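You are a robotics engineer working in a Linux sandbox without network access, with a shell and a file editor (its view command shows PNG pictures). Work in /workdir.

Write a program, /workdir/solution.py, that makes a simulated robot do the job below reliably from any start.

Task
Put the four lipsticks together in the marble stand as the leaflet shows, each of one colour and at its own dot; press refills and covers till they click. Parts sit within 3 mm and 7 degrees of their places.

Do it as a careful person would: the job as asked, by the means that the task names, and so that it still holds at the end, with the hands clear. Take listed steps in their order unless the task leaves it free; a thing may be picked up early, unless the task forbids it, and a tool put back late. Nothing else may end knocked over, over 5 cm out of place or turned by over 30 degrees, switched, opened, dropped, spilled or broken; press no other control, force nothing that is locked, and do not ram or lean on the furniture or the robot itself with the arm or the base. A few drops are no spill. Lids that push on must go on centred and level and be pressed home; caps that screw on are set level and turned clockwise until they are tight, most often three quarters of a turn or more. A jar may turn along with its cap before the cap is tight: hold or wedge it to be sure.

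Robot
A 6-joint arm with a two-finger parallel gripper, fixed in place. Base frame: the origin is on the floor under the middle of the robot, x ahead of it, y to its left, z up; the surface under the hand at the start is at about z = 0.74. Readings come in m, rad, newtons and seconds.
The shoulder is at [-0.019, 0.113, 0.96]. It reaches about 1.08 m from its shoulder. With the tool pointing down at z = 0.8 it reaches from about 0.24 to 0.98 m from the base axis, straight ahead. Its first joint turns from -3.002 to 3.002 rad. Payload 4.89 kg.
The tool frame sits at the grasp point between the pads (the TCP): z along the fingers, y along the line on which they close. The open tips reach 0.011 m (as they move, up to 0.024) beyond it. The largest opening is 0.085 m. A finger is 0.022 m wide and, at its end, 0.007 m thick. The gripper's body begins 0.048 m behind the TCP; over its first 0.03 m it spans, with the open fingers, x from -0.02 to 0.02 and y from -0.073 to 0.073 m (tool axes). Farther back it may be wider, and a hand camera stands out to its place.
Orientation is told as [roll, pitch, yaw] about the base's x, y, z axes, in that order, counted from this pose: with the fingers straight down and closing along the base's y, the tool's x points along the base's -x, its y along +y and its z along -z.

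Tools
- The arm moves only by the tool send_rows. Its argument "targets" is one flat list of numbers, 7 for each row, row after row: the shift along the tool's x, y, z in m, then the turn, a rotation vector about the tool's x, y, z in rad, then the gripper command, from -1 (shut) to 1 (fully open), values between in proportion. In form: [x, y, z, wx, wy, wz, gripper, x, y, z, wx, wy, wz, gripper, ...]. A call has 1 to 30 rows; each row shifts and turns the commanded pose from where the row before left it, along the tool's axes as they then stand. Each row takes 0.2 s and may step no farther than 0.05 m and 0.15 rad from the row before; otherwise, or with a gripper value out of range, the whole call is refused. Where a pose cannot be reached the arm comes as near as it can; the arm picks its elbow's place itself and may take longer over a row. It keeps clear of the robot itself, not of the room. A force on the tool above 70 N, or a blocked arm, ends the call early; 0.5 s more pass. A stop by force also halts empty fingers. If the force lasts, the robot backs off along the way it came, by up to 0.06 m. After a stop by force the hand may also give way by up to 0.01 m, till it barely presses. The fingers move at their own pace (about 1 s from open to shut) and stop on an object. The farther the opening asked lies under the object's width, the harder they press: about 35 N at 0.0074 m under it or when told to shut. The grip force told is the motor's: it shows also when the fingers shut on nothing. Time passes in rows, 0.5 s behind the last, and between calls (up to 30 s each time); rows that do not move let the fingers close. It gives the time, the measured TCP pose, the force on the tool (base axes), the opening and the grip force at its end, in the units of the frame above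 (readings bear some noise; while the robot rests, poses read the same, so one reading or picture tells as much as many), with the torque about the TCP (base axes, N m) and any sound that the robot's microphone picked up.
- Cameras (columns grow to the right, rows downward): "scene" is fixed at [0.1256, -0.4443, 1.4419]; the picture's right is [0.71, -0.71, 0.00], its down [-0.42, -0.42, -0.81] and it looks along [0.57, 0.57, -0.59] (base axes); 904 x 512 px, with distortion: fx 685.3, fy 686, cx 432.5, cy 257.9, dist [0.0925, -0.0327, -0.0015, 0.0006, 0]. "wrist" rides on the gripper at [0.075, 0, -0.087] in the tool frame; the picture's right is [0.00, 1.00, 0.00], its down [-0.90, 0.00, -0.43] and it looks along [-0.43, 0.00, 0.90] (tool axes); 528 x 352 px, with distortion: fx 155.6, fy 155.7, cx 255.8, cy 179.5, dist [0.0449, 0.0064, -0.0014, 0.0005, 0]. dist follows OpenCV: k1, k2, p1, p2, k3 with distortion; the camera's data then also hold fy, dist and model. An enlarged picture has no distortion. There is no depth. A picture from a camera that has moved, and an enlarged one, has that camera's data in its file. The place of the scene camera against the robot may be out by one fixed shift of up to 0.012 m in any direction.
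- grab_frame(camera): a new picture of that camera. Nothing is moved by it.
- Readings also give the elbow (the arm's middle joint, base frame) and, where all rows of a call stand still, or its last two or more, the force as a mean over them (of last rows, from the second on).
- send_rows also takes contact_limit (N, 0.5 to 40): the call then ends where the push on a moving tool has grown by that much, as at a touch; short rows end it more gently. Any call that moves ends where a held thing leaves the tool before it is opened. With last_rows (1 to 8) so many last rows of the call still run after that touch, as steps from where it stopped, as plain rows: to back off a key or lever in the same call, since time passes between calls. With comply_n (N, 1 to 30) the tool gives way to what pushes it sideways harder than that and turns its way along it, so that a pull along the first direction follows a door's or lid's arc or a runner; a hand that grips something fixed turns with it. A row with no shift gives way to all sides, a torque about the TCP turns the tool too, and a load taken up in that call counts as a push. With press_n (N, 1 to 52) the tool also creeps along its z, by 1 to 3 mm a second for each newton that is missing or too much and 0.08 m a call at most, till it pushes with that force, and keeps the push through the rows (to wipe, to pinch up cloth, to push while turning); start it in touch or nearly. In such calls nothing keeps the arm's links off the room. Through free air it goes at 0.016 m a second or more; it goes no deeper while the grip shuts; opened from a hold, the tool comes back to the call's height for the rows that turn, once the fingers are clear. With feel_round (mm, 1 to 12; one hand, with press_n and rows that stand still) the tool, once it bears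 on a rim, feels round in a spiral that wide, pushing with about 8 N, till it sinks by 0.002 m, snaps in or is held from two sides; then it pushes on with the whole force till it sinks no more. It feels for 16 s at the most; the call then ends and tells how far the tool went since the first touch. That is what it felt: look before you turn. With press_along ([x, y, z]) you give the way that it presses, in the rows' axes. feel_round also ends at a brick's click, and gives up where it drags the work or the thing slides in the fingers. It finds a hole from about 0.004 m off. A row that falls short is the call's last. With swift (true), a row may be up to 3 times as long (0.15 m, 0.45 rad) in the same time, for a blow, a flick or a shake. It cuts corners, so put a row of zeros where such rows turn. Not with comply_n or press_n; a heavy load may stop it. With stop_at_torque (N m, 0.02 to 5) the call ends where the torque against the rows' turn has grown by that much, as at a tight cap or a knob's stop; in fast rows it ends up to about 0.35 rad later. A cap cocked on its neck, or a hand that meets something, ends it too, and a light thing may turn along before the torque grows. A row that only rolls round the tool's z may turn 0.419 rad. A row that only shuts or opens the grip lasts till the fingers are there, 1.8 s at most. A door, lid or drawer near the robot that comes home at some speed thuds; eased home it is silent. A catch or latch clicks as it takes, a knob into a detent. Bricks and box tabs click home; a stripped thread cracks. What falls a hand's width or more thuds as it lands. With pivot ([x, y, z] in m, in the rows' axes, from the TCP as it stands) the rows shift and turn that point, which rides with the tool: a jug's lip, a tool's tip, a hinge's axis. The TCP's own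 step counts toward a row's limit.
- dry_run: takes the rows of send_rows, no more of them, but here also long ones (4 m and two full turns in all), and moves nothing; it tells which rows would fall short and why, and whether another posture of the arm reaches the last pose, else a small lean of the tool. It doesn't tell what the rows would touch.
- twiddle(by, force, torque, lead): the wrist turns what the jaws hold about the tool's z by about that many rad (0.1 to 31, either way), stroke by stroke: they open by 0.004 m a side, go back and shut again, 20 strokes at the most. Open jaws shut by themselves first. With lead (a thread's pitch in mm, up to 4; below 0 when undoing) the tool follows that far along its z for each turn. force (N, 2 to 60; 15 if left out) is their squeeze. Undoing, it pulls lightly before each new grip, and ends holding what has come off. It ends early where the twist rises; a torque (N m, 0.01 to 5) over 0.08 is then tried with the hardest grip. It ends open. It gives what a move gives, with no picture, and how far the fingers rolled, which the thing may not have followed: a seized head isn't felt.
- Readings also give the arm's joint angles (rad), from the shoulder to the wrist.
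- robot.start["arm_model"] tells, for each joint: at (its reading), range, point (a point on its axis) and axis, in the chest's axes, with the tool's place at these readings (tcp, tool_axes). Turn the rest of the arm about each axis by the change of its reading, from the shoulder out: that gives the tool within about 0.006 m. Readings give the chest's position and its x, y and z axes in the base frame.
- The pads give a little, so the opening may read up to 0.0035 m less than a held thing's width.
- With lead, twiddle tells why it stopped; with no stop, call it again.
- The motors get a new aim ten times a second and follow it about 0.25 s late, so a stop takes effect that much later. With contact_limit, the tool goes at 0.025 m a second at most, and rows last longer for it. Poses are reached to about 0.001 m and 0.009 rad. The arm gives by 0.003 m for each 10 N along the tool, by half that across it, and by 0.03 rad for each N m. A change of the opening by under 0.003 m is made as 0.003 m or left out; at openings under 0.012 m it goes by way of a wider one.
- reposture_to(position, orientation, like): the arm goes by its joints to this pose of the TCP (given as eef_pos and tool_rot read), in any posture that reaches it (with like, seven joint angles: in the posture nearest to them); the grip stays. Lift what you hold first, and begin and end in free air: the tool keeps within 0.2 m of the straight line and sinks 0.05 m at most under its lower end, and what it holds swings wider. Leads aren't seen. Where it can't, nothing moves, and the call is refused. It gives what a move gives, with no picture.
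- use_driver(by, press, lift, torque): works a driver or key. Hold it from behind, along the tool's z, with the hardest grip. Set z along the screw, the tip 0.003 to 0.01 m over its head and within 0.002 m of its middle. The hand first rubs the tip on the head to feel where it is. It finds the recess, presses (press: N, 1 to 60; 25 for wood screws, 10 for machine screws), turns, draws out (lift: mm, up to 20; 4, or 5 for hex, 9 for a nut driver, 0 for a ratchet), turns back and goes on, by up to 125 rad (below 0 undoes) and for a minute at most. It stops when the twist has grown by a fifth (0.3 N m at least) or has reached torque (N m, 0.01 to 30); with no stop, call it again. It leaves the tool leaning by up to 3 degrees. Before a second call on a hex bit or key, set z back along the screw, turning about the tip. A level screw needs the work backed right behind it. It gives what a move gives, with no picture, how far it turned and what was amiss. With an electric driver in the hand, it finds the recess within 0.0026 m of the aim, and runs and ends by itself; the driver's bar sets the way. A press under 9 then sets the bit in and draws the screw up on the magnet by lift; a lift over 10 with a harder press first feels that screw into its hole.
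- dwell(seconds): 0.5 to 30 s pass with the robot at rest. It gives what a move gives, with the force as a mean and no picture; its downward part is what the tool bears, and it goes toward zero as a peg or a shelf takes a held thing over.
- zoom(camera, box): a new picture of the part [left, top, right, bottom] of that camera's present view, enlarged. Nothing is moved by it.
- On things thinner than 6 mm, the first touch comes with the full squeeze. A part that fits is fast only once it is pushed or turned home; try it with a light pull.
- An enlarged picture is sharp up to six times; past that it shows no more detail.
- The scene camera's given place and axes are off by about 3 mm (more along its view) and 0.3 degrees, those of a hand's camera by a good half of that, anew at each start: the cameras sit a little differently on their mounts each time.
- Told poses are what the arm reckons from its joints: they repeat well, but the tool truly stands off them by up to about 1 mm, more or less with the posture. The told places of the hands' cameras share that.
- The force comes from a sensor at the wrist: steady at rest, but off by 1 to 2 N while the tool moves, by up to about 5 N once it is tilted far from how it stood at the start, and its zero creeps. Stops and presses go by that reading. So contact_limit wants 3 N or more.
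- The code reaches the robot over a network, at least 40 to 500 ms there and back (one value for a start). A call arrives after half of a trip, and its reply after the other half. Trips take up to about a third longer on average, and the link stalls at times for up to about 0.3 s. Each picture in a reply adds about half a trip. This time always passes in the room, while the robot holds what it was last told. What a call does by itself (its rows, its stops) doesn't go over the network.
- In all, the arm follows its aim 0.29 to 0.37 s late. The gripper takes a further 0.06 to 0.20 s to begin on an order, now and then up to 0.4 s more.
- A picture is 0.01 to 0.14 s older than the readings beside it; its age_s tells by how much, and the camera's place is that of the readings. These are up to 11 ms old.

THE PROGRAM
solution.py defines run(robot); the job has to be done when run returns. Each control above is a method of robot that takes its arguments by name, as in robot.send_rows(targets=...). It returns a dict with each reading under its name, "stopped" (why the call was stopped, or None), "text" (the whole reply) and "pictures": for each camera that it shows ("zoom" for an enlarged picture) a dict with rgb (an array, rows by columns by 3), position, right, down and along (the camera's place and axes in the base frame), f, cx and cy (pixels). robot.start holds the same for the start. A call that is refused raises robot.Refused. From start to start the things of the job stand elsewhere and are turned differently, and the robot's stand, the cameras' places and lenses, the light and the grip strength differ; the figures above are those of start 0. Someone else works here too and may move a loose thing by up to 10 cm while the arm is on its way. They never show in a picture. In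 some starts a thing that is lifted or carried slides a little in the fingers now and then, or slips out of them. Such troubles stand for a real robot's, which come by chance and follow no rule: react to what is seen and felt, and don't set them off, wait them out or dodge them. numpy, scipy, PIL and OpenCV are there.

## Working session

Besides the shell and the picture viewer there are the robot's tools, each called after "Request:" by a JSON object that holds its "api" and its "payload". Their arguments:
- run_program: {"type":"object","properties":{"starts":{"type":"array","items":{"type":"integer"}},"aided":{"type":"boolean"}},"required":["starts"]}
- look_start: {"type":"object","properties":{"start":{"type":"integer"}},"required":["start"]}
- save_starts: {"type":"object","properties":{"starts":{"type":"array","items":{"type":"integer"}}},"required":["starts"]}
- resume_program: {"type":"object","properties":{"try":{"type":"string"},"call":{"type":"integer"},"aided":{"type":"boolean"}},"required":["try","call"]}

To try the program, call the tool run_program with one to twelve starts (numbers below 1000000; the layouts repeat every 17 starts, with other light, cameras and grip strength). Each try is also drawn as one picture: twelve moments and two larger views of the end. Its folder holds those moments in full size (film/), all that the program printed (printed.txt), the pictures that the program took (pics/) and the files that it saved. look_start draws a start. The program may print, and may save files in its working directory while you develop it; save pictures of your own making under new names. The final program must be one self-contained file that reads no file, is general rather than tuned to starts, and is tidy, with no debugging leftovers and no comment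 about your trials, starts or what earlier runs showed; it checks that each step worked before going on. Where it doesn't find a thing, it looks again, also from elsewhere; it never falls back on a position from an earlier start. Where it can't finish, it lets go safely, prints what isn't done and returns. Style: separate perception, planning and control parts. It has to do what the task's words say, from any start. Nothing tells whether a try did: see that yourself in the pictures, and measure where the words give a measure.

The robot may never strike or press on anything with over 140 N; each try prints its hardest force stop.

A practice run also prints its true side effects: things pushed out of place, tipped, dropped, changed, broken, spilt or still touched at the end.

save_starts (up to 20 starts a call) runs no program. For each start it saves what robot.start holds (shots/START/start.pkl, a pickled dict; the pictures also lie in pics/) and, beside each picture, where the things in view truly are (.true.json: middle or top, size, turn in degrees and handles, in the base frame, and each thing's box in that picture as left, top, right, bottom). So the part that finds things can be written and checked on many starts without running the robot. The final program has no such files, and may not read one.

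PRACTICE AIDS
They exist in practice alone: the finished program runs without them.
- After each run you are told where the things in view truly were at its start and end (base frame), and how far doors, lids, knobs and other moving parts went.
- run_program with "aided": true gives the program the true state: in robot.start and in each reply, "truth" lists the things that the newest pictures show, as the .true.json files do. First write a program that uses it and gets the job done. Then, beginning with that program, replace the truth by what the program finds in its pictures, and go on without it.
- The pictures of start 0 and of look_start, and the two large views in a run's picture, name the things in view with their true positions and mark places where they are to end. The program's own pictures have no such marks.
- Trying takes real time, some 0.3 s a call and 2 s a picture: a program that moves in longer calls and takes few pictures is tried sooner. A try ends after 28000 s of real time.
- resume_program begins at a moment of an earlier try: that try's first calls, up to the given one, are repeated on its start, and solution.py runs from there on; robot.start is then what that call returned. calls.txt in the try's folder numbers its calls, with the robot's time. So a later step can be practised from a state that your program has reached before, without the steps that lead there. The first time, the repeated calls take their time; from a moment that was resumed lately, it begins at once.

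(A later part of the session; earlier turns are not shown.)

View /workdir/my/sheet0.png

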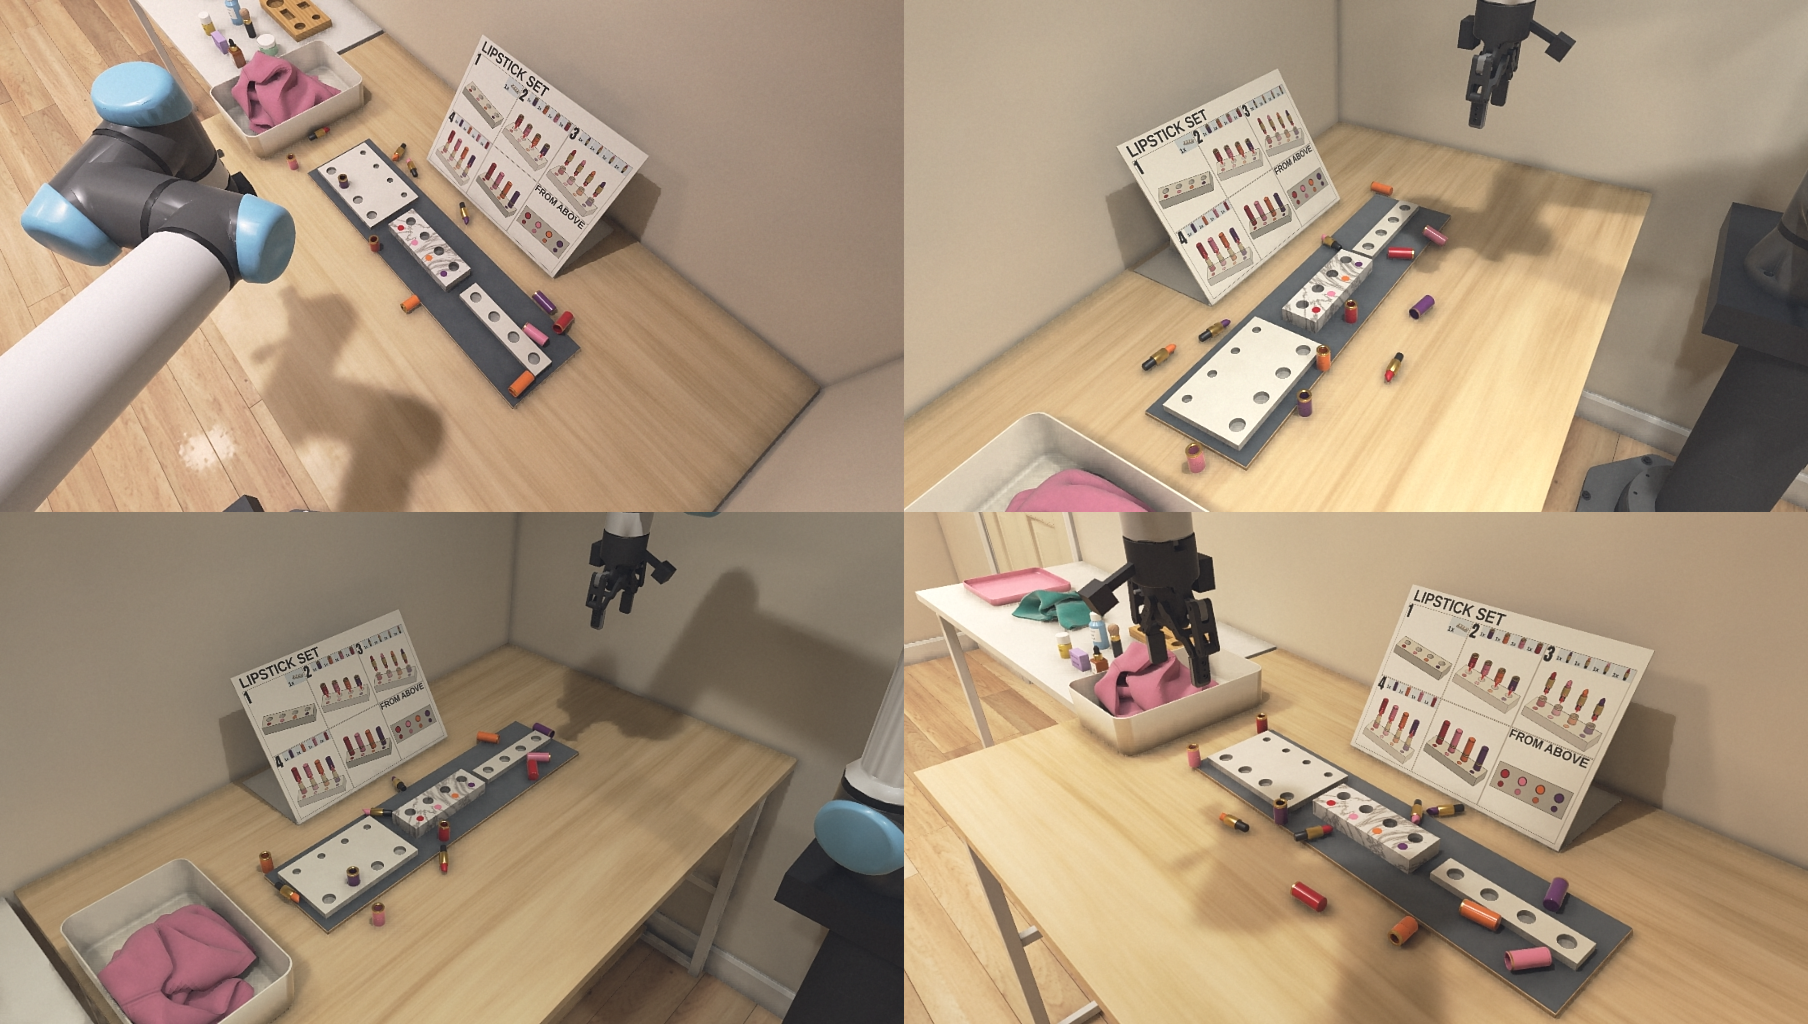

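View /workdir/my/sheet1.png

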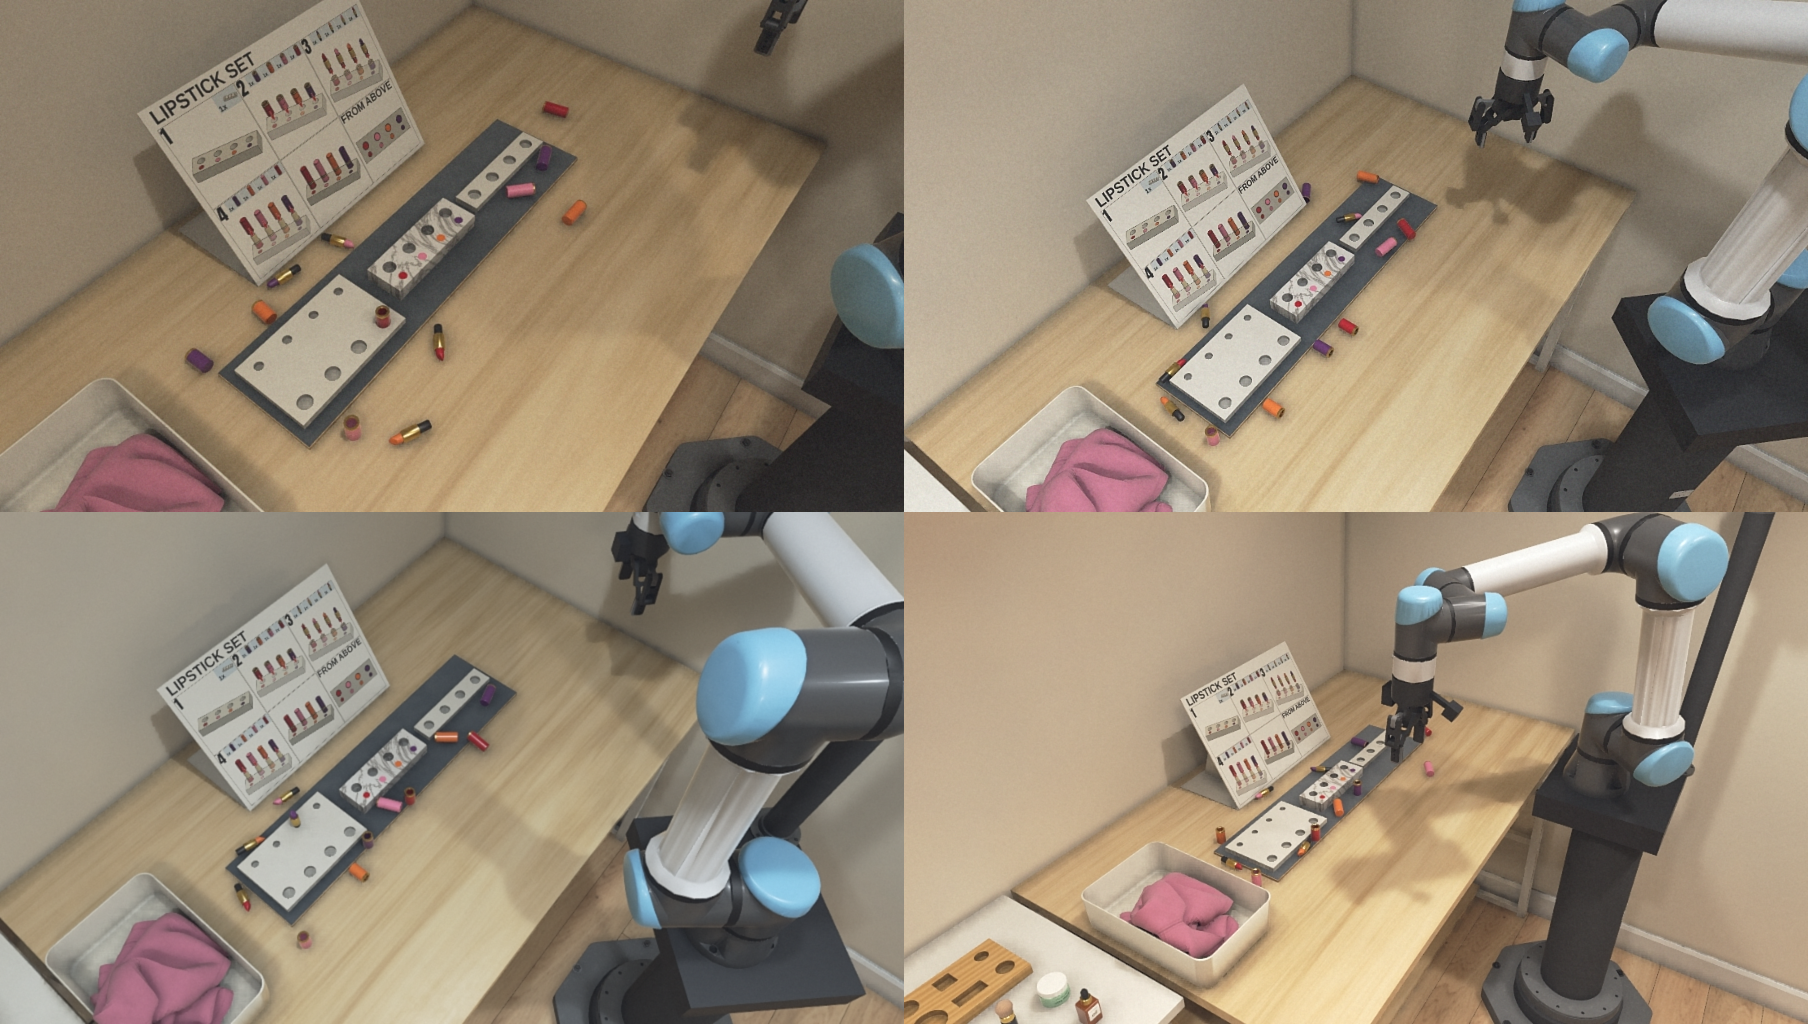

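View /workdir/my/sheet2.png

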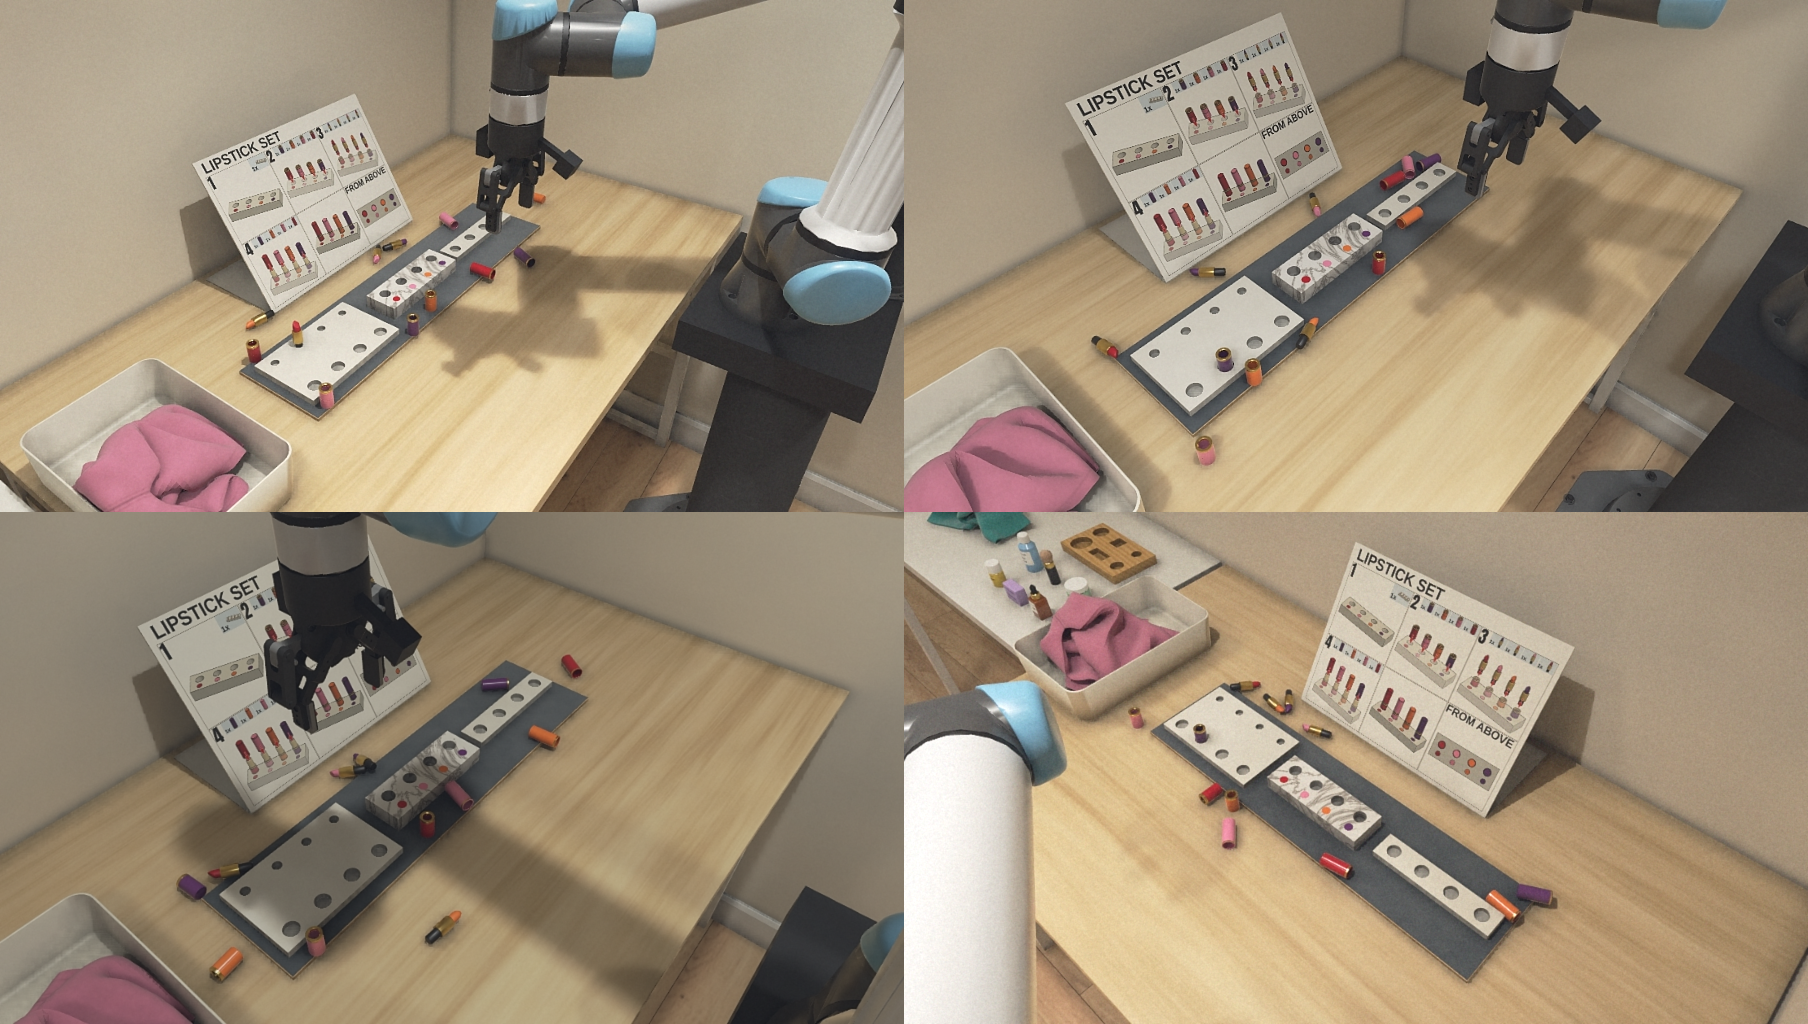

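View /workdir/my/sheet3.png

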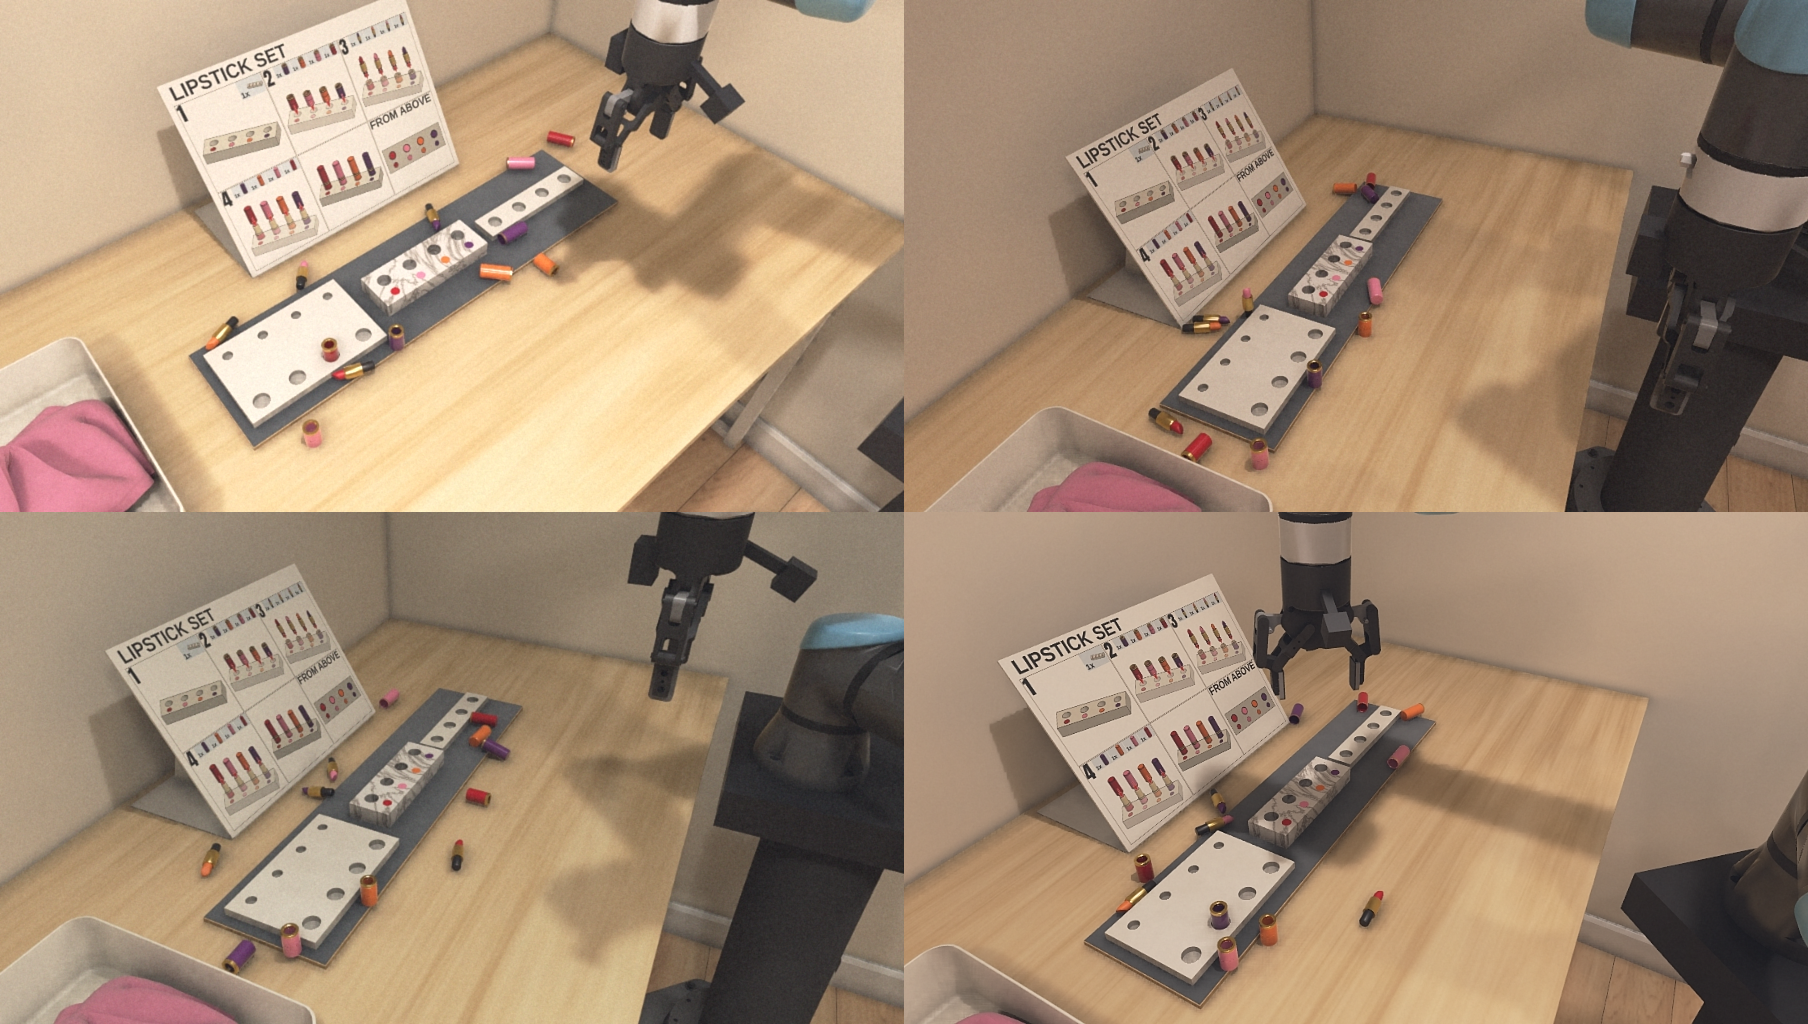

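```bash
cd /workdir; cat > solution.py <<'EOF'
import numpy as np, cv2, time, json
from scipy.spatial.transform import Rotation as Rot
R0=np.diag([-1.,1,-1])
def rot_of(r): return Rot.from_euler('xyz',r['tool_rot']).as_matrix()@R0
def run(robot):
    s=robot.start
    print(json.dumps(s.get('truth'),indent=0)[:200])
    for box in ([450,60,760,350],[490,80,630,210],[600,130,750,260],[440,150,590,280],[570,210,700,330],[260,190,400,300],[400,250,550,370],[480,360,600,470],[390,200,490,270]):
        r=robot.zoom(camera='scene',box=box)
        print(r['text'], {k:(v.shape if k=='rgb' else v) for k,v in r['pictures']['zoom'].items()})
    r=robot.send_rows(targets=[-0.04,-0.02,0.03,0,0,0,1]*6)
    print(r['text'], r.keys(), r['pictures'].keys())
    r=robot.grab_frame(camera='wrist')
    print(r['text'], r.keys(), r['pictures'].keys())
    r=robot.zoom(camera='wrist',box=[176,100,352,220])
    print(r['text'], {k:(v.shape if k=='rgb' else v) for k,v in r['pictures']['zoom'].items()})
    r=robot.send_rows(targets=[0,-0.04,0.008,0,0,0,0]*5)
    r=robot.zoom(camera='wrist',box=[176,100,352,220])
    r=robot.zoom(camera='wrist',box=[0,0,528,352])
    print(r['text'], {k:(v.shape if k=='rgb' else v) for k,v in r['pictures']['zoom'].items()})
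    r=robot.dry_run(targets=[0,0,0,0,1.5,0,0, 0,0,1,0,0,0,0])
    print(r)
    r=robot.dwell(seconds=1)
    print(r)
EOF
```

```text
(no output)
```

Request:
{"api": "run_program", "payload": {"starts": [0], "aided": true}}

```text
start 0: the program crashed; ended at 1 s after 10 calls; force stops 0; side effects: none; picture: runs/002_start0/film.png
truly, at the start (base frame, m): lipstick case middle [0.75, 0.427, 0.758], turned 51.0 degrees; lipstick case middle [0.602, 0.389, 0.75], turned -91.0 degrees; lipstick case middle [0.849, 0.307, 0.75], turned 90.0 degrees; lipstick case middle [0.596, 0.312, 0.75], turned 93.0 degrees; lipstick refill middle [0.645, 0.258, 0.756], turned -18.0 degrees; lipstick cover middle [0.685, -0.127, 0.758], turned -21.0 degrees; lipstick refill middle [0.788, -0.073, 0.757], turned -63.0 degrees; lipstick cover middle [0.883, -0.224, 0.751], turned -179.0 degrees; lipstick refill middle [0.691, 0.456, 0.749], turned -71.0 degrees; lipstick cover middle [0.644, -0.084, 0.758], turned 83.0 degrees; lipstick refill middle [0.838, 0.202, 0.748], turned 113.0 degrees; lipstick cover middle [0.601, -0.145, 0.751], turned 176.0 degrees; pink pyjama shorts middle [0.721, 0.634, 0.781], its own corners (two of the hem, then the upper outer ends) [[0.677, 0.649, 0.745], [0.685, 0.538, 0.746], [0.798, 0.534, 0.745], [0.82, 0.663, 0.747]], the middle of its top edge [0.749, 0.568, 0.745], 17% lying open
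truly, at the end (base frame, m): lipstick case middle [0.75, 0.427, 0.758], turned 51.0 degrees; lipstick case middle [0.602, 0.389, 0.75], turned -91.0 degrees; lipstick case middle [0.849, 0.307, 0.75], turned 90.0 degrees; lipstick case middle [0.596, 0.312, 0.75], turned 93.0 degrees; lipstick refill middle [0.645, 0.258, 0.756], turned -18.0 degrees; lipstick cover middle [0.685, -0.127, 0.758], turned -21.0 degrees; lipstick refill middle [0.788, -0.073, 0.757], turned -63.0 degrees; lipstick cover middle [0.883, -0.224, 0.751], turned -179.0 degrees; lipstick refill middle [0.691, 0.456, 0.749], turned -71.0 degrees; lipstick cover middle [0.644, -0.084, 0.758], turned 83.0 degrees; lipstick refill middle [0.838, 0.202, 0.748], turned 113.0 degrees; lipstick cover middle [0.601, -0.145, 0.751], turned 176.0 degrees; pink pyjama shorts middle [0.721, 0.634, 0.781], its own corners (two of the hem, then the upper outer ends) [[0.677, 0.649, 0.745], [0.685, 0.538, 0.746], [0.798, 0.534, 0.745], [0.82, 0.663, 0.747]], the middle of its top edge [0.749, 0.568, 0.745], 17% lying open
), 'f': 2728.7, 'cx': -499.1, 'cy': 503.8, 'age_s': 0.023, 'rgb': (513, 904, 3)}
3.96 times; it has an f, cx and cy of its own {'position': array([ 0.1256, -0.4443,  1.4419]), 'right': array([ 0.7079, -0.7063,  0.    ]), 'down': array([-0.419, -0.42 , -0.805]), 'along': array([ 0.5686,  0.5699, -0.5932]), 'f': 2713.4, 'cx': 126.9, 'cy': 425.5, 'age_s': 0.046, 'rgb': (513, 904, 3)}
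4.30 times; it has an f, cx and cy of its own {'position': array([ 0.1256, -0.4443,  1.4419]), 'right': array([ 0.7079, -0.7063,  0.    ]), 'down': array([-0.419, -0.42 , -0.805]), 'along': array([ 0.5686,  0.5699, -0.5932]), 'f': 2945.7, 'cx': -409.3, 'cy': 204.4, 'age_s': 0.05, 'rgb': (513, 904, 3)}
4.67 times; it has an f, cx and cy of its own {'position': array([ 0.1256, -0.4443,  1.4419]), 'right': array([ 0.7079, -0.7063,  0.    ]), 'down': array([-0.419, -0.42 , -0.805]), 'along': array([ 0.5686,  0.5699, -0.5932]), 'f': 3202.4, 'cx': 928.7, 'cy': 316.2, 'age_s': 0.04, 'rgb': (513, 904, 3)}
4.29 times; it has an f, cx and cy of its own {'position': array([ 0.1256, -0.4443,  1.4419]), 'right': array([ 0.7079, -0.7063,  0.    ]), 'down': array([-0.419, -0.42 , -0.805]), 'along': array([ 0.5686,  0.5699, -0.5932]), 'f': 2937.7, 'cx': 270.5, 'cy': 33.6, 'age_s': 0.054, 'rgb': (513, 904, 3)}
4.71 times; it has an f, cx and cy of its own {'position': array([ 0.1256, -0.4443,  1.4419]), 'right': array([ 0.7079, -0.7063,  0.    ]), 'down': array([-0.419, -0.42 , -0.805]), 'along': array([ 0.5686,  0.5699, -0.5932]), 'f': 3226.2, 'cx': -50.3, 'cy': -477.1, 'age_s': 0.024, 'rgb': (513, 904, 3)}
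7.34 times; it has an f, cx and cy of its own {'position': array([ 0.1256, -0.4443,  1.4419]), 'right': array([ 0.7079, -0.7063,  0.    ]), 'down': array([-0.419, -0.42 , -0.805]), 'along': array([ 0.5686,  0.5699, -0.5932]), 'f': 5030.2, 'cx': 396.8, 'cy': 424.2, 'age_s': 0.047, 'rgb': (513, 904, 3)}
Traceback (most recent call last):
  File "solution.py", line 11, in run
    r=robot.send_rows(targets=[-0.04,-0.02,0.03,0,0,0,1]*6)
Refused: row 1 steps farther than a row can; nothing moved
```

```bash
cd /workdir; ls -R runs/002_start0; cat runs/002_start0/calls.txt
```

```text
runs/002_start0:
calls.txt
film
film.png
pics
printed.txt
solution.py

runs/002_start0/film:
00_0s.png
01_0s.png
02_0s.png
03_0s.png
04_0s.png
05_0s.png
06_1s.png
07_1s.png
08_1s.png
09_1s.png
10_1s.png
11_1s.png

runs/002_start0/pics:
000_scene.json
000_scene.png
000_wrist.json
000_wrist.png
001_zoom.json
001_zoom.png
002_zoom.json
002_zoom.png
003_zoom.json
003_zoom.png
004_zoom.json
004_zoom.png
005_zoom.json
005_zoom.png
006_zoom.json
006_zoom.png
007_zoom.json
007_zoom.png
008_zoom.json
008_zoom.png
009_zoom.json
009_zoom.png
1 0.1 s zoom
2 0.1 s zoom
3 0.2 s zoom
4 0.3 s zoom
5 0.4 s zoom
6 0.5 s zoom
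7 0.6 s zoom
8 0.6 s zoom
9 0.7 s zoom
```

```bash
cd /workdir; cat > sheet.py <<'EOF'
import sys, cv2, numpy as np
# usage: sheet.py out cols width files...
out, cols, w = sys.argv[1], int(sys.argv[2]), int(sys.argv[3])
ims=[]
for f in sys.argv[4:]:
    im=cv2.imread(f); h=int(im.shape[0]*w/im.shape[1]); im=cv2.resize(im,(w,h),interpolation=cv2.INTER_AREA if w<im.shape[1] else cv2.INTER_CUBIC)
    cv2.putText(im,f.split('/')[-1][:-4],(4,14),0,0.45,(0,255,0),1); ims.append(im)
H=max(i.shape[0] for i in ims)
ims=[np.pad(i,((0,H-i.shape[0]),(0,0),(0,0))) for i in ims]
while len(ims)%cols: ims.append(np.zeros_like(ims[0]))
cv2.imwrite(out,np.vstack([np.hstack(ims[i:i+cols]) for i in range(0,len(ims),cols)]))
EOF
python3 sheet.py my/a.png 2 904 runs/002_start0/pics/00[2-9]_zoom.png
```

```text
(no output)
```

View /workdir/my/a.png

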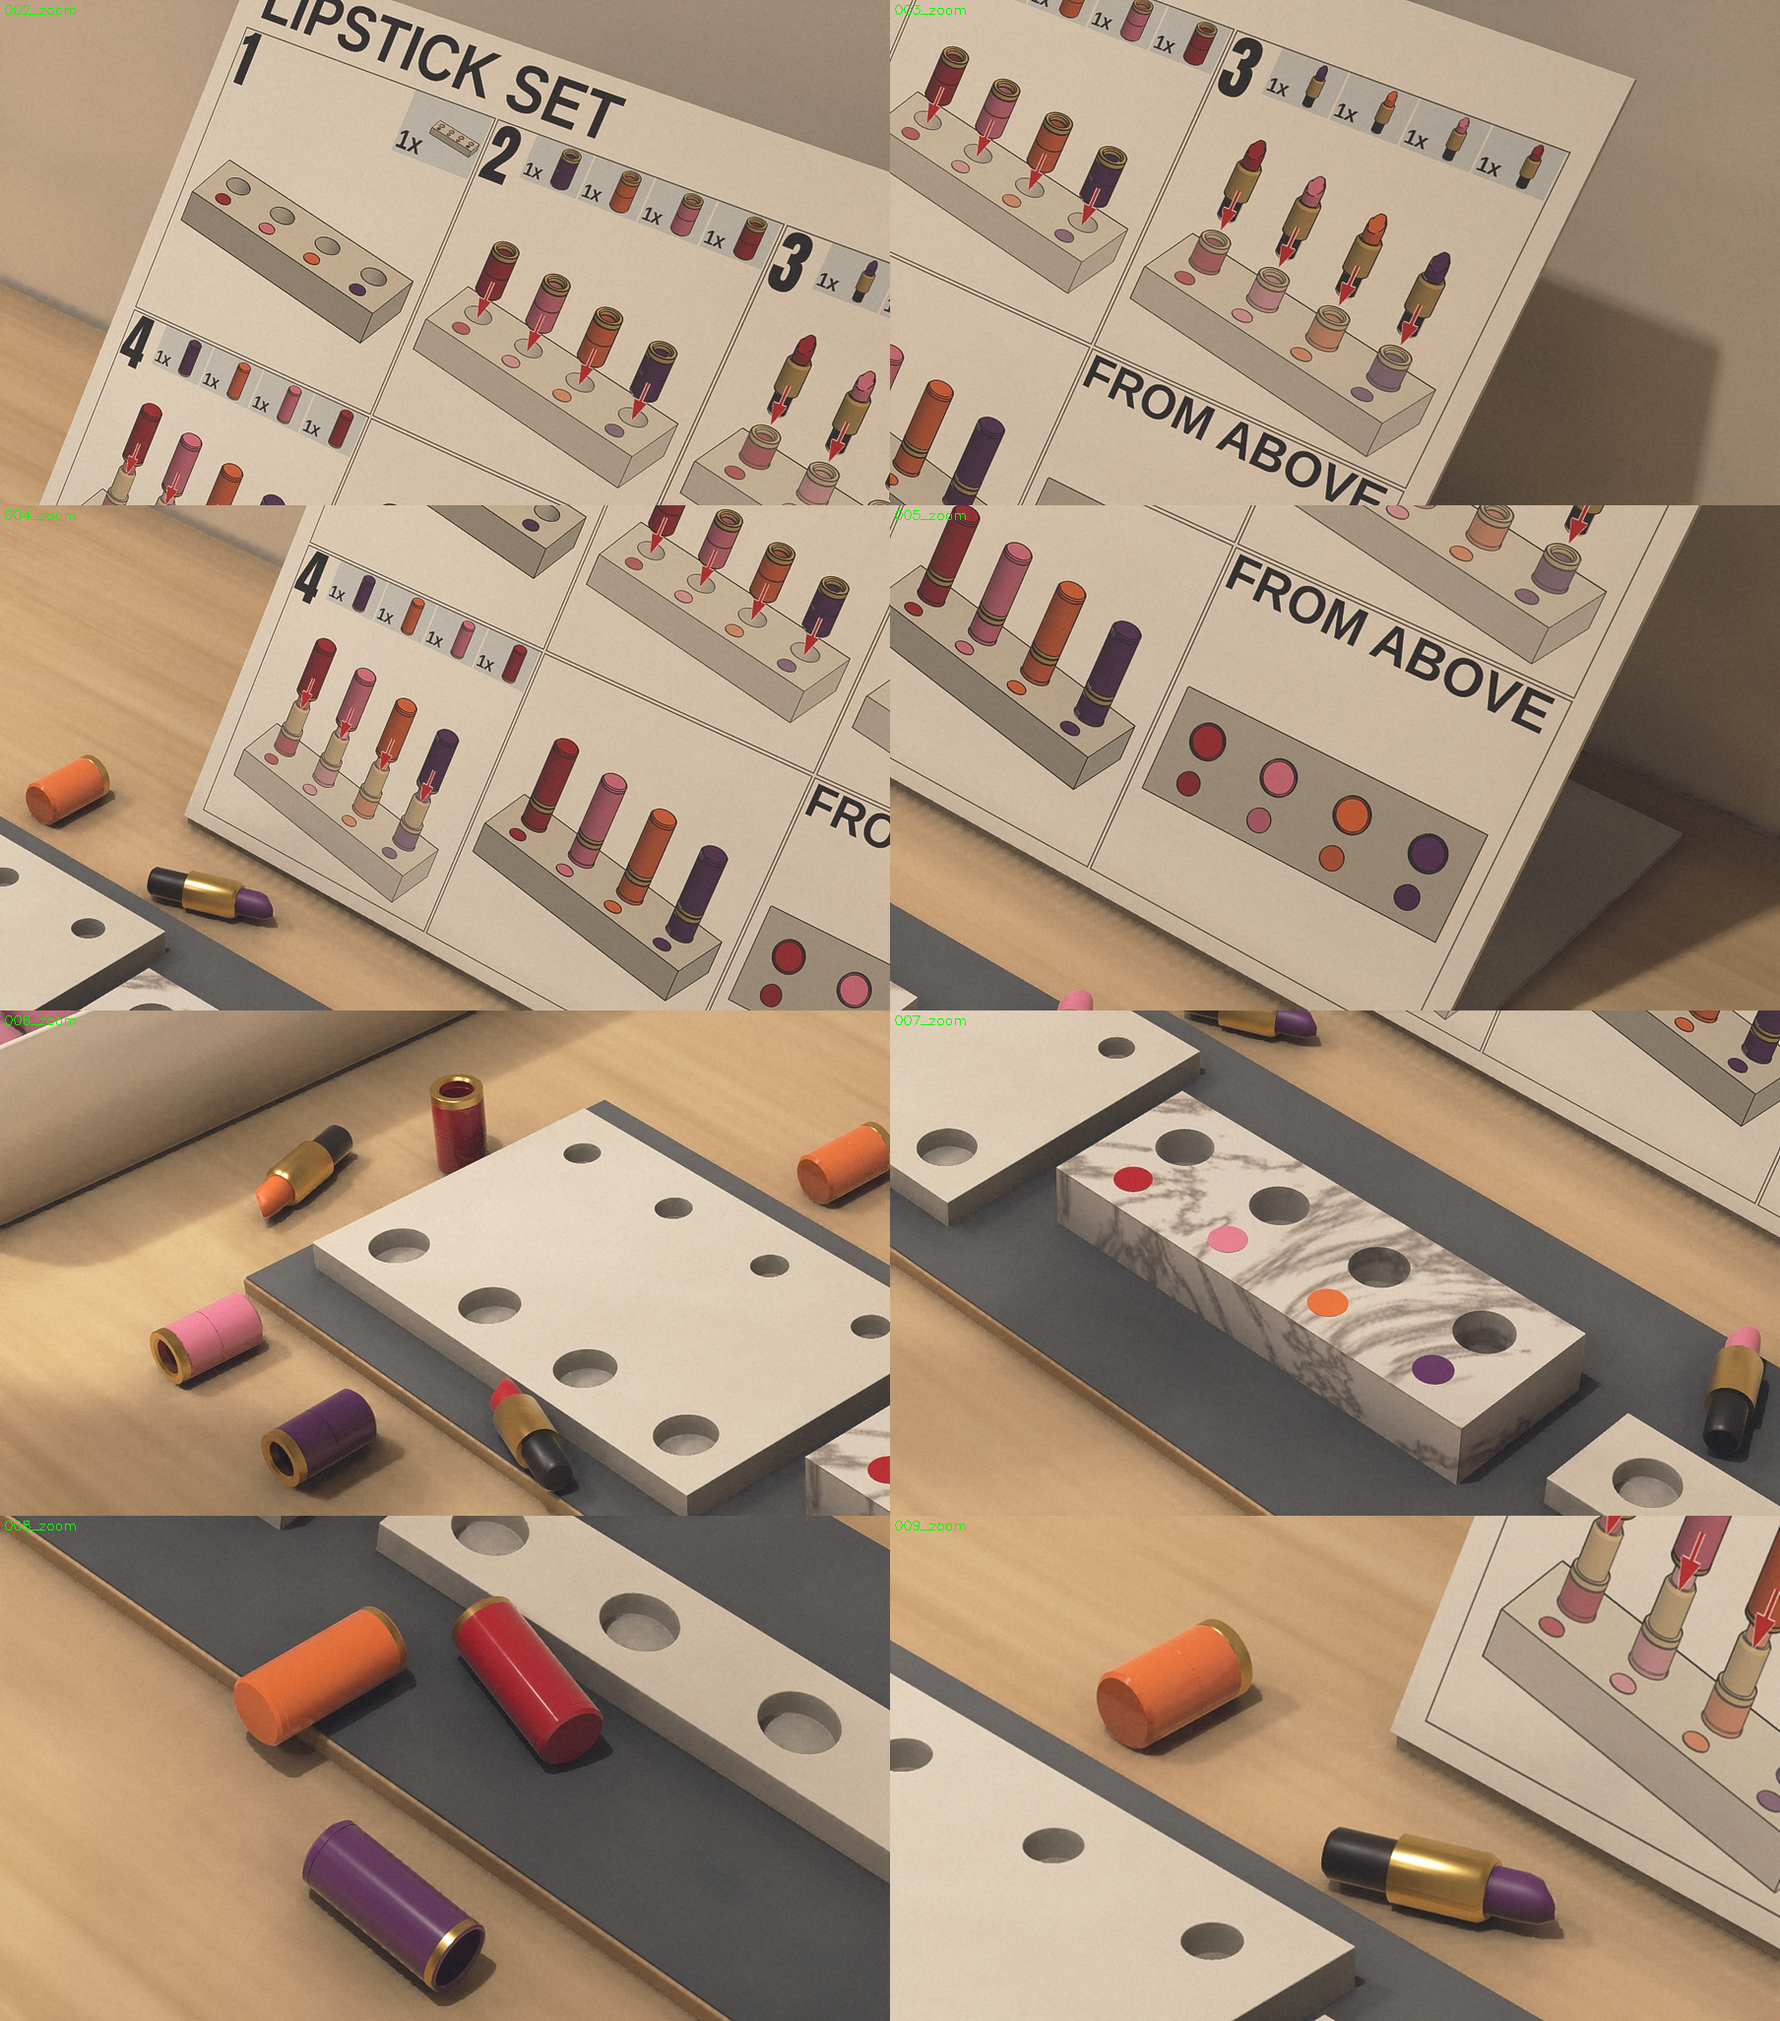

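```bash
cd /workdir; cat > solution.py <<'EOF'
import numpy as np, cv2, time, json, os
def run(robot):
    s=robot.start
    t=time.time()
    def T(n):
        nonlocal t
        print('##',n,round(time.time()-t,2)); t=time.time()
    r=robot.send_rows(targets=[-0.03,-0.04,0.0,0,0,0,1]*8); T('rows')
    print(r['text'], r.keys(), r['pictures'].keys())
    r=robot.send_rows(targets=[0,0,0.04,0,0,0,1]*5); T('rows')
    r=robot.grab_frame(camera='wrist'); T('grab')
    print(r['text'], r.keys(), r['pictures'].keys())
    r=robot.zoom(camera='wrist',box=[176,100,352,220]); T('zoom')
    print(r['text'], r.keys(), {k:(v.shape if k=='rgb' else v) for k,v in r['pictures']['zoom'].items()})
    r=robot.send_rows(targets=[0,0,0,0,0,0,-0.5]); T('rows')
    print(r['text'])
    r=robot.zoom(camera='wrist',box=[176,150,352,270]); T('zoom')
    r=robot.zoom(camera='wrist',box=[0,0,528,352]); T('zoom')
    print(r['text'], {k:(v.shape if k=='rgb' else v) for k,v in r['pictures']['zoom'].items()})
    r=robot.zoom(camera='wrist',box=[212,190,300,249]); T('zoom')
    print(r['text'], {k:(v.shape if k=='rgb' else v) for k,v in r['pictures']['zoom'].items()})
    r=robot.dry_run(targets=[0,0,0,0,1.5,0,0, 0,0,1,0,0,0,0]); T('dry')
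    print(r)
    r=robot.dwell(seconds=1); T('dwell')
    r.pop('truth',None)
    print(r)
    print(os.cpu_count())
EOF
```

```text
(no output)
```

Request:
{"api": "run_program", "payload": {"starts": [0]}}

```text
start 0: the program ran to its end; ended at 9 s after 10 calls; force stops 0; side effects: none; picture: runs/003_start0/film.png
truly, at the start (base frame, m): lipstick case middle [0.75, 0.427, 0.758], turned 51.0 degrees; lipstick case middle [0.602, 0.389, 0.75], turned -91.0 degrees; lipstick case middle [0.849, 0.307, 0.75], turned 90.0 degrees; lipstick case middle [0.596, 0.312, 0.75], turned 93.0 degrees; lipstick refill middle [0.645, 0.258, 0.756], turned -18.0 degrees; lipstick cover middle [0.685, -0.127, 0.758], turned -21.0 degrees; lipstick refill middle [0.788, -0.073, 0.757], turned -63.0 degrees; lipstick cover middle [0.883, -0.224, 0.751], turned -179.0 degrees; lipstick refill middle [0.691, 0.456, 0.749], turned -71.0 degrees; lipstick cover middle [0.644, -0.084, 0.758], turned 83.0 degrees; lipstick refill middle [0.838, 0.202, 0.748], turned 113.0 degrees; lipstick cover middle [0.601, -0.145, 0.751], turned 176.0 degrees; pink pyjama shorts middle [0.721, 0.634, 0.781], its own corners (two of the hem, then the upper outer ends) [[0.677, 0.649, 0.745], [0.685, 0.538, 0.746], [0.798, 0.534, 0.745], [0.82, 0.663, 0.747]], the middle of its top edge [0.749, 0.568, 0.745], 17% lying open
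truly, at the end (base frame, m): lipstick case middle [0.75, 0.427, 0.758], turned 51.0 degrees; lipstick case middle [0.602, 0.389, 0.75], turned -91.0 degrees; lipstick case middle [0.849, 0.307, 0.75], turned 90.0 degrees; lipstick case middle [0.596, 0.312, 0.75], turned 93.0 degrees; lipstick refill middle [0.645, 0.258, 0.756], turned -18.0 degrees; lipstick cover middle [0.685, -0.127, 0.758], turned -21.0 degrees; lipstick refill middle [0.788, -0.073, 0.757], turned -63.0 degrees; lipstick cover middle [0.883, -0.224, 0.751], turned -179.0 degrees; lipstick refill middle [0.691, 0.456, 0.749], turned -71.0 degrees; lipstick cover middle [0.644, -0.084, 0.758], turned 83.0 degrees; lipstick refill middle [0.838, 0.202, 0.748], turned 113.0 degrees; lipstick cover middle [0.601, -0.145, 0.751], turned 176.0 degrees; lipstick stand middle [0.722, 0.065, 0.761], turned -90.0 degrees; lipstick work board middle [0.725, 0.065, 0.75], turned -90.0 degrees; lipstick leaflet middle [0.972, 0.048, 0.873], turned -90.0 degrees
.0, 0.0, 0.0]
wrist_force: [-0.2, 0.5, 0.1]
mean force: [-0.07, 0.05, 0.11]
torque: [-0.08, -0.05, 0.0]
gripper_width: 0.0211
gripper_force: 0.0
joint angles: [-0.021, 0.501, 0.0, 1.641, 2.142, 1.571, -0.021]
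elbow: [0.264, 0.0029, 1.3329]
joints allow a turn about the tool's z of: [2.967, -2.967]
chest position: [0.0001, 0.0001, 0.9601]
chest axes: [[1.0, 0.0, 0.0], [0.0, 1.0, 0.0], [0.0, 0.0, 1.0]]
## zoom 0.29
## zoom 0.29
1.07 times; it has an f, cx and cy of its own {'position': array([0.6219, 0.1206, 0.9654]), 'right': array([-5.e-04,  1.e+00, -2.e-04]), 'down': array([9.021e-01, 6.000e-04, 4.314e-01]), 'along': array([ 0.4314,  0.    , -0.9021]), 'f': 166.0, 'cx': 259.5, 'cy': 179.4, 'age_s': 0.037, 'rgb': (354, 528, 3)}
## zoom 0.26
6.02 times; it has an f, cx and cy of its own {'position': array([0.6219, 0.1206, 0.9654]), 'right': array([-5.e-04,  1.e+00, -2.e-04]), 'down': array([9.021e-01, 6.000e-04, 4.314e-01]), 'along': array([ 0.4314,  0.    , -0.9021]), 'f': 937.1, 'cx': 262.8, 'cy': -62.3, 'age_s': 0.05, 'rgb': (354, 528, 3)}
## dry 0.2
{'stopped': None, 'text': 'would fall short: row 1, 2 (row 1: joint 3 at its end (1 is at the shoulder); short by 0.001 m and 0.367 rad; no clear posture reaches the last pose from here; it does with the tool turned by [-0.017, 0.0, 0.262] rad about the base axes)', 'would fall short': 'row 1, 2 (row 1: joint 3 at its end (1 is at the shoulder); short by 0.001 m and 0.367 rad; no clear posture reaches the last pose from here; it does with the tool turned by [-0.017, 0.0, 0.262] rad about the base axes)', 'pictures': {}}
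## dwell 0.5
{'stopped': None, 'text': 't: 9.4\neef_pos: [0.697, 0.1207, 0.8789]\ntool_rot: [0.0, 0.0, 0.0]\nwrist_force: [-0.3, 0.0, 0.2]\nmean force: [-0.05, 0.02, 0.16]\ntorque: [-0.02, -0.07, -0.01]\ngripper_width: 0.0211\ngripper_force: 0.1\njoint angles: [-0.021, 0.501, 0.0, 1.641, 2.142, 1.571, -0.021]\nelbow: [0.264, 0.0029, 1.3329]\nchest position: [0.0001, 0.0001, 0.9601]\nchest axes: [[1.0, 0.0, 0.0], [0.0, 1.0, 0.0], [0.0, 0.0, 1.0]]', 't': 9.4, 'eef_pos': [0.697, 0.1207, 0.8789], 'tool_rot': [0.0, 0.0, 0.0], 'wrist_force': [-0.3, 0.0, 0.2], 'mean force': [-0.05, 0.02, 0.16], 'torque': [-0.02, -0.07, -0.01], 'gripper_width': 0.0211, 'gripper_force': 0.1, 'joint angles': [-0.021, 0.501, 0.0, 1.641, 2.142, 1.571, -0.021], 'elbow': [0.264, 0.0029, 1.3329], 'chest position': [0.0001, 0.0001, 0.9601], 'chest axes': [[1.0, 0.0, 0.0], [0.0, 1.0, 0.0], [0.0, 0.0, 1.0]], 'pictures': {}}
2
```

```bash
cd /workdir; ls runs; d=$(ls -d runs/* | tail -1); cat $d/printed.txt; ls $d/pics; cat $d/calls.txt
```

```text
002_start0
003_start0
## rows 0.96
t: 3.1
eef_pos: [0.6959, 0.1213, 1.0787]
tool_rot: [0.0, 0.0, 0.0]
wrist_force: [0.4, 0.2, -0.5]
torque: [-0.03, 0.06, -0.01]
gripper_width: 0.0851
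gripper_force: 0.0
joint angles: [-0.019, 0.344, 0.0, 1.328, 1.672, 1.571, -0.021]
elbow: [0.2032, 0.0042, 1.36]
joints allow a turn about the tool's z of: [2.967, -2.967]
chest position: [0.0001, 0.0001, 0.9601]
chest axes: [[1.0, 0.0, 0.0], [0.0, 1.0, 0.0], [0.0, 0.0, 1.0]] dict_keys(['stopped', 'text', 't', 'eef_pos', 'tool_rot', 'wrist_force', 'torque', 'gripper_width', 'gripper_force', 'joint angles', 'elbow', "joints allow a turn about the tool's z of", 'chest position', 'chest axes', 'pictures']) dict_keys([])
## rows 0.76
## grab 0.6
taken dict_keys(['stopped', 'text', 'taken', 'pictures']) dict_keys(['wrist'])
## zoom 0.3
2.98 times; it has an f, cx and cy of its own dict_keys(['stopped', 'text', '2.98 times; it has an f, cx and cy of its own', 'pictures']) {'position': array([0.622 , 0.1206, 0.9654]), 'right': array([-5.e-04,  1.e+00, -2.e-04]), 'down': array([9.022e-01, 6.000e-04, 4.314e-01]), 'along': array([ 0.4314,  0.    , -0.9022]), 'f': 463.9, 'cx': 240.7, 'cy': 233.6, 'age_s': 0.05, 'rgb': (354, 528, 3)}
## rows 0.54
t: 7.6
eef_pos: [0.697, 0.1207, 0.8789]
tool_rot: [0.0, 0.0, 0.0]
wrist_force: [-0.2, 0.5, 0.1]
mean force: [-0.07, 0.05, 0.11]
torque: [-0.08, -0.05, 0.0]
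gripper_width: 0.0211
gripper_force: 0.0
joint angles: [-0.021, 0.501, 0.0, 1.641, 2.142, 1.571, -0.021]
elbow: [0.264, 0.0029, 1.3329]
joints allow a turn about the tool's z of: [2.967, -2.967]
chest position: [0.0001, 0.0001, 0.9601]
chest axes: [[1.0, 0.0, 0.0], [0.0, 1.0, 0.0], [0.0, 0.0, 1.0]]
## zoom 0.29
## zoom 0.29
1.07 times; it has an f, cx and cy of its own {'position': array([0.6219, 0.1206, 0.9654]), 'right': array([-5.e-04,  1.e+00, -2.e-04]), 'down': array([9.021e-01, 6.000e-04, 4.314e-01]), 'along': array([ 0.4314,  0.    , -0.9021]), 'f': 166.0, 'cx': 259.5, 'cy': 179.4, 'age_s': 0.037, 'rgb': (354, 528, 3)}
## zoom 0.26
6.02 times; it has an f, cx and cy of its own {'position': array([0.6219, 0.1206, 0.9654]), 'right': array([-5.e-04,  1.e+00, -2.e-04]), 'down': array([9.021e-01, 6.000e-04, 4.314e-01]), 'along': array([ 0.4314,  0.    , -0.9021]), 'f': 937.1, 'cx': 262.8, 'cy': -62.3, 'age_s': 0.05, 'rgb': (354, 528, 3)}
## dry 0.2
{'stopped': None, 'text': 'would fall short: row 1, 2 (row 1: joint 3 at its end (1 is at the shoulder); short by 0.001 m and 0.367 rad; no clear posture reaches the last pose from here; it does with the tool turned by [-0.017, 0.0, 0.262] rad about the base axes)', 'would fall short': 'row 1, 2 (row 1: joint 3 at its end (1 is at the shoulder); short by 0.001 m and 0.367 rad; no clear posture reaches the last pose from here; it does with the tool turned by [-0.017, 0.0, 0.262] rad about the base axes)', 'pictures': {}}
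## dwell 0.5
{'stopped': None, 'text': 't: 9.4\neef_pos: [0.697, 0.1207, 0.8789]\ntool_rot: [0.0, 0.0, 0.0]\nwrist_force: [-0.3, 0.0, 0.2]\nmean force: [-0.05, 0.02, 0.16]\ntorque: [-0.02, -0.07, -0.01]\ngripper_width: 0.0211\ngripper_force: 0.1\njoint angles: [-0.021, 0.501, 0.0, 1.641, 2.142, 1.571, -0.021]\nelbow: [0.264, 0.0029, 1.3329]\nchest position: [0.0001, 0.0001, 0.9601]\nchest axes: [[1.0, 0.0, 0.0], [0.0, 1.0, 0.0], [0.0, 0.0, 1.0]]', 't': 9.4, 'eef_pos': [0.697, 0.1207, 0.8789], 'tool_rot': [0.0, 0.0, 0.0], 'wrist_force': [-0.3, 0.0, 0.2], 'mean force': [-0.05, 0.02, 0.16], 'torque': [-0.02, -0.07, -0.01], 'gripper_width': 0.0211, 'gripper_force': 0.1, 'joint angles': [-0.021, 0.501, 0.0, 1.641, 2.142, 1.571, -0.021], 'elbow': [0.264, 0.0029, 1.3329], 'chest position': [0.0001, 0.0001, 0.9601], 'chest axes': [[1.0, 0.0, 0.0], [0.0, 1.0, 0.0], [0.0, 0.0, 1.0]], 'pictures': {}}
2
000_scene.json
000_scene.png
000_wrist.json
000_wrist.png
004_wrist.json
004_wrist.png
005_zoom.json
005_zoom.png
007_zoom.json
007_zoom.png
008_zoom.json
008_zoom.png
009_zoom.json
009_zoom.png
1 3.1 s send_rows
2 5.6 s send_rows
3 5.7 s grab_frame
4 5.7 s zoom
5 7.6 s send_rows
6 7.7 s zoom
7 7.7 s zoom
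8 7.8 s zoom
9 7.9 s dry_run
10 9.4 s dwell
```

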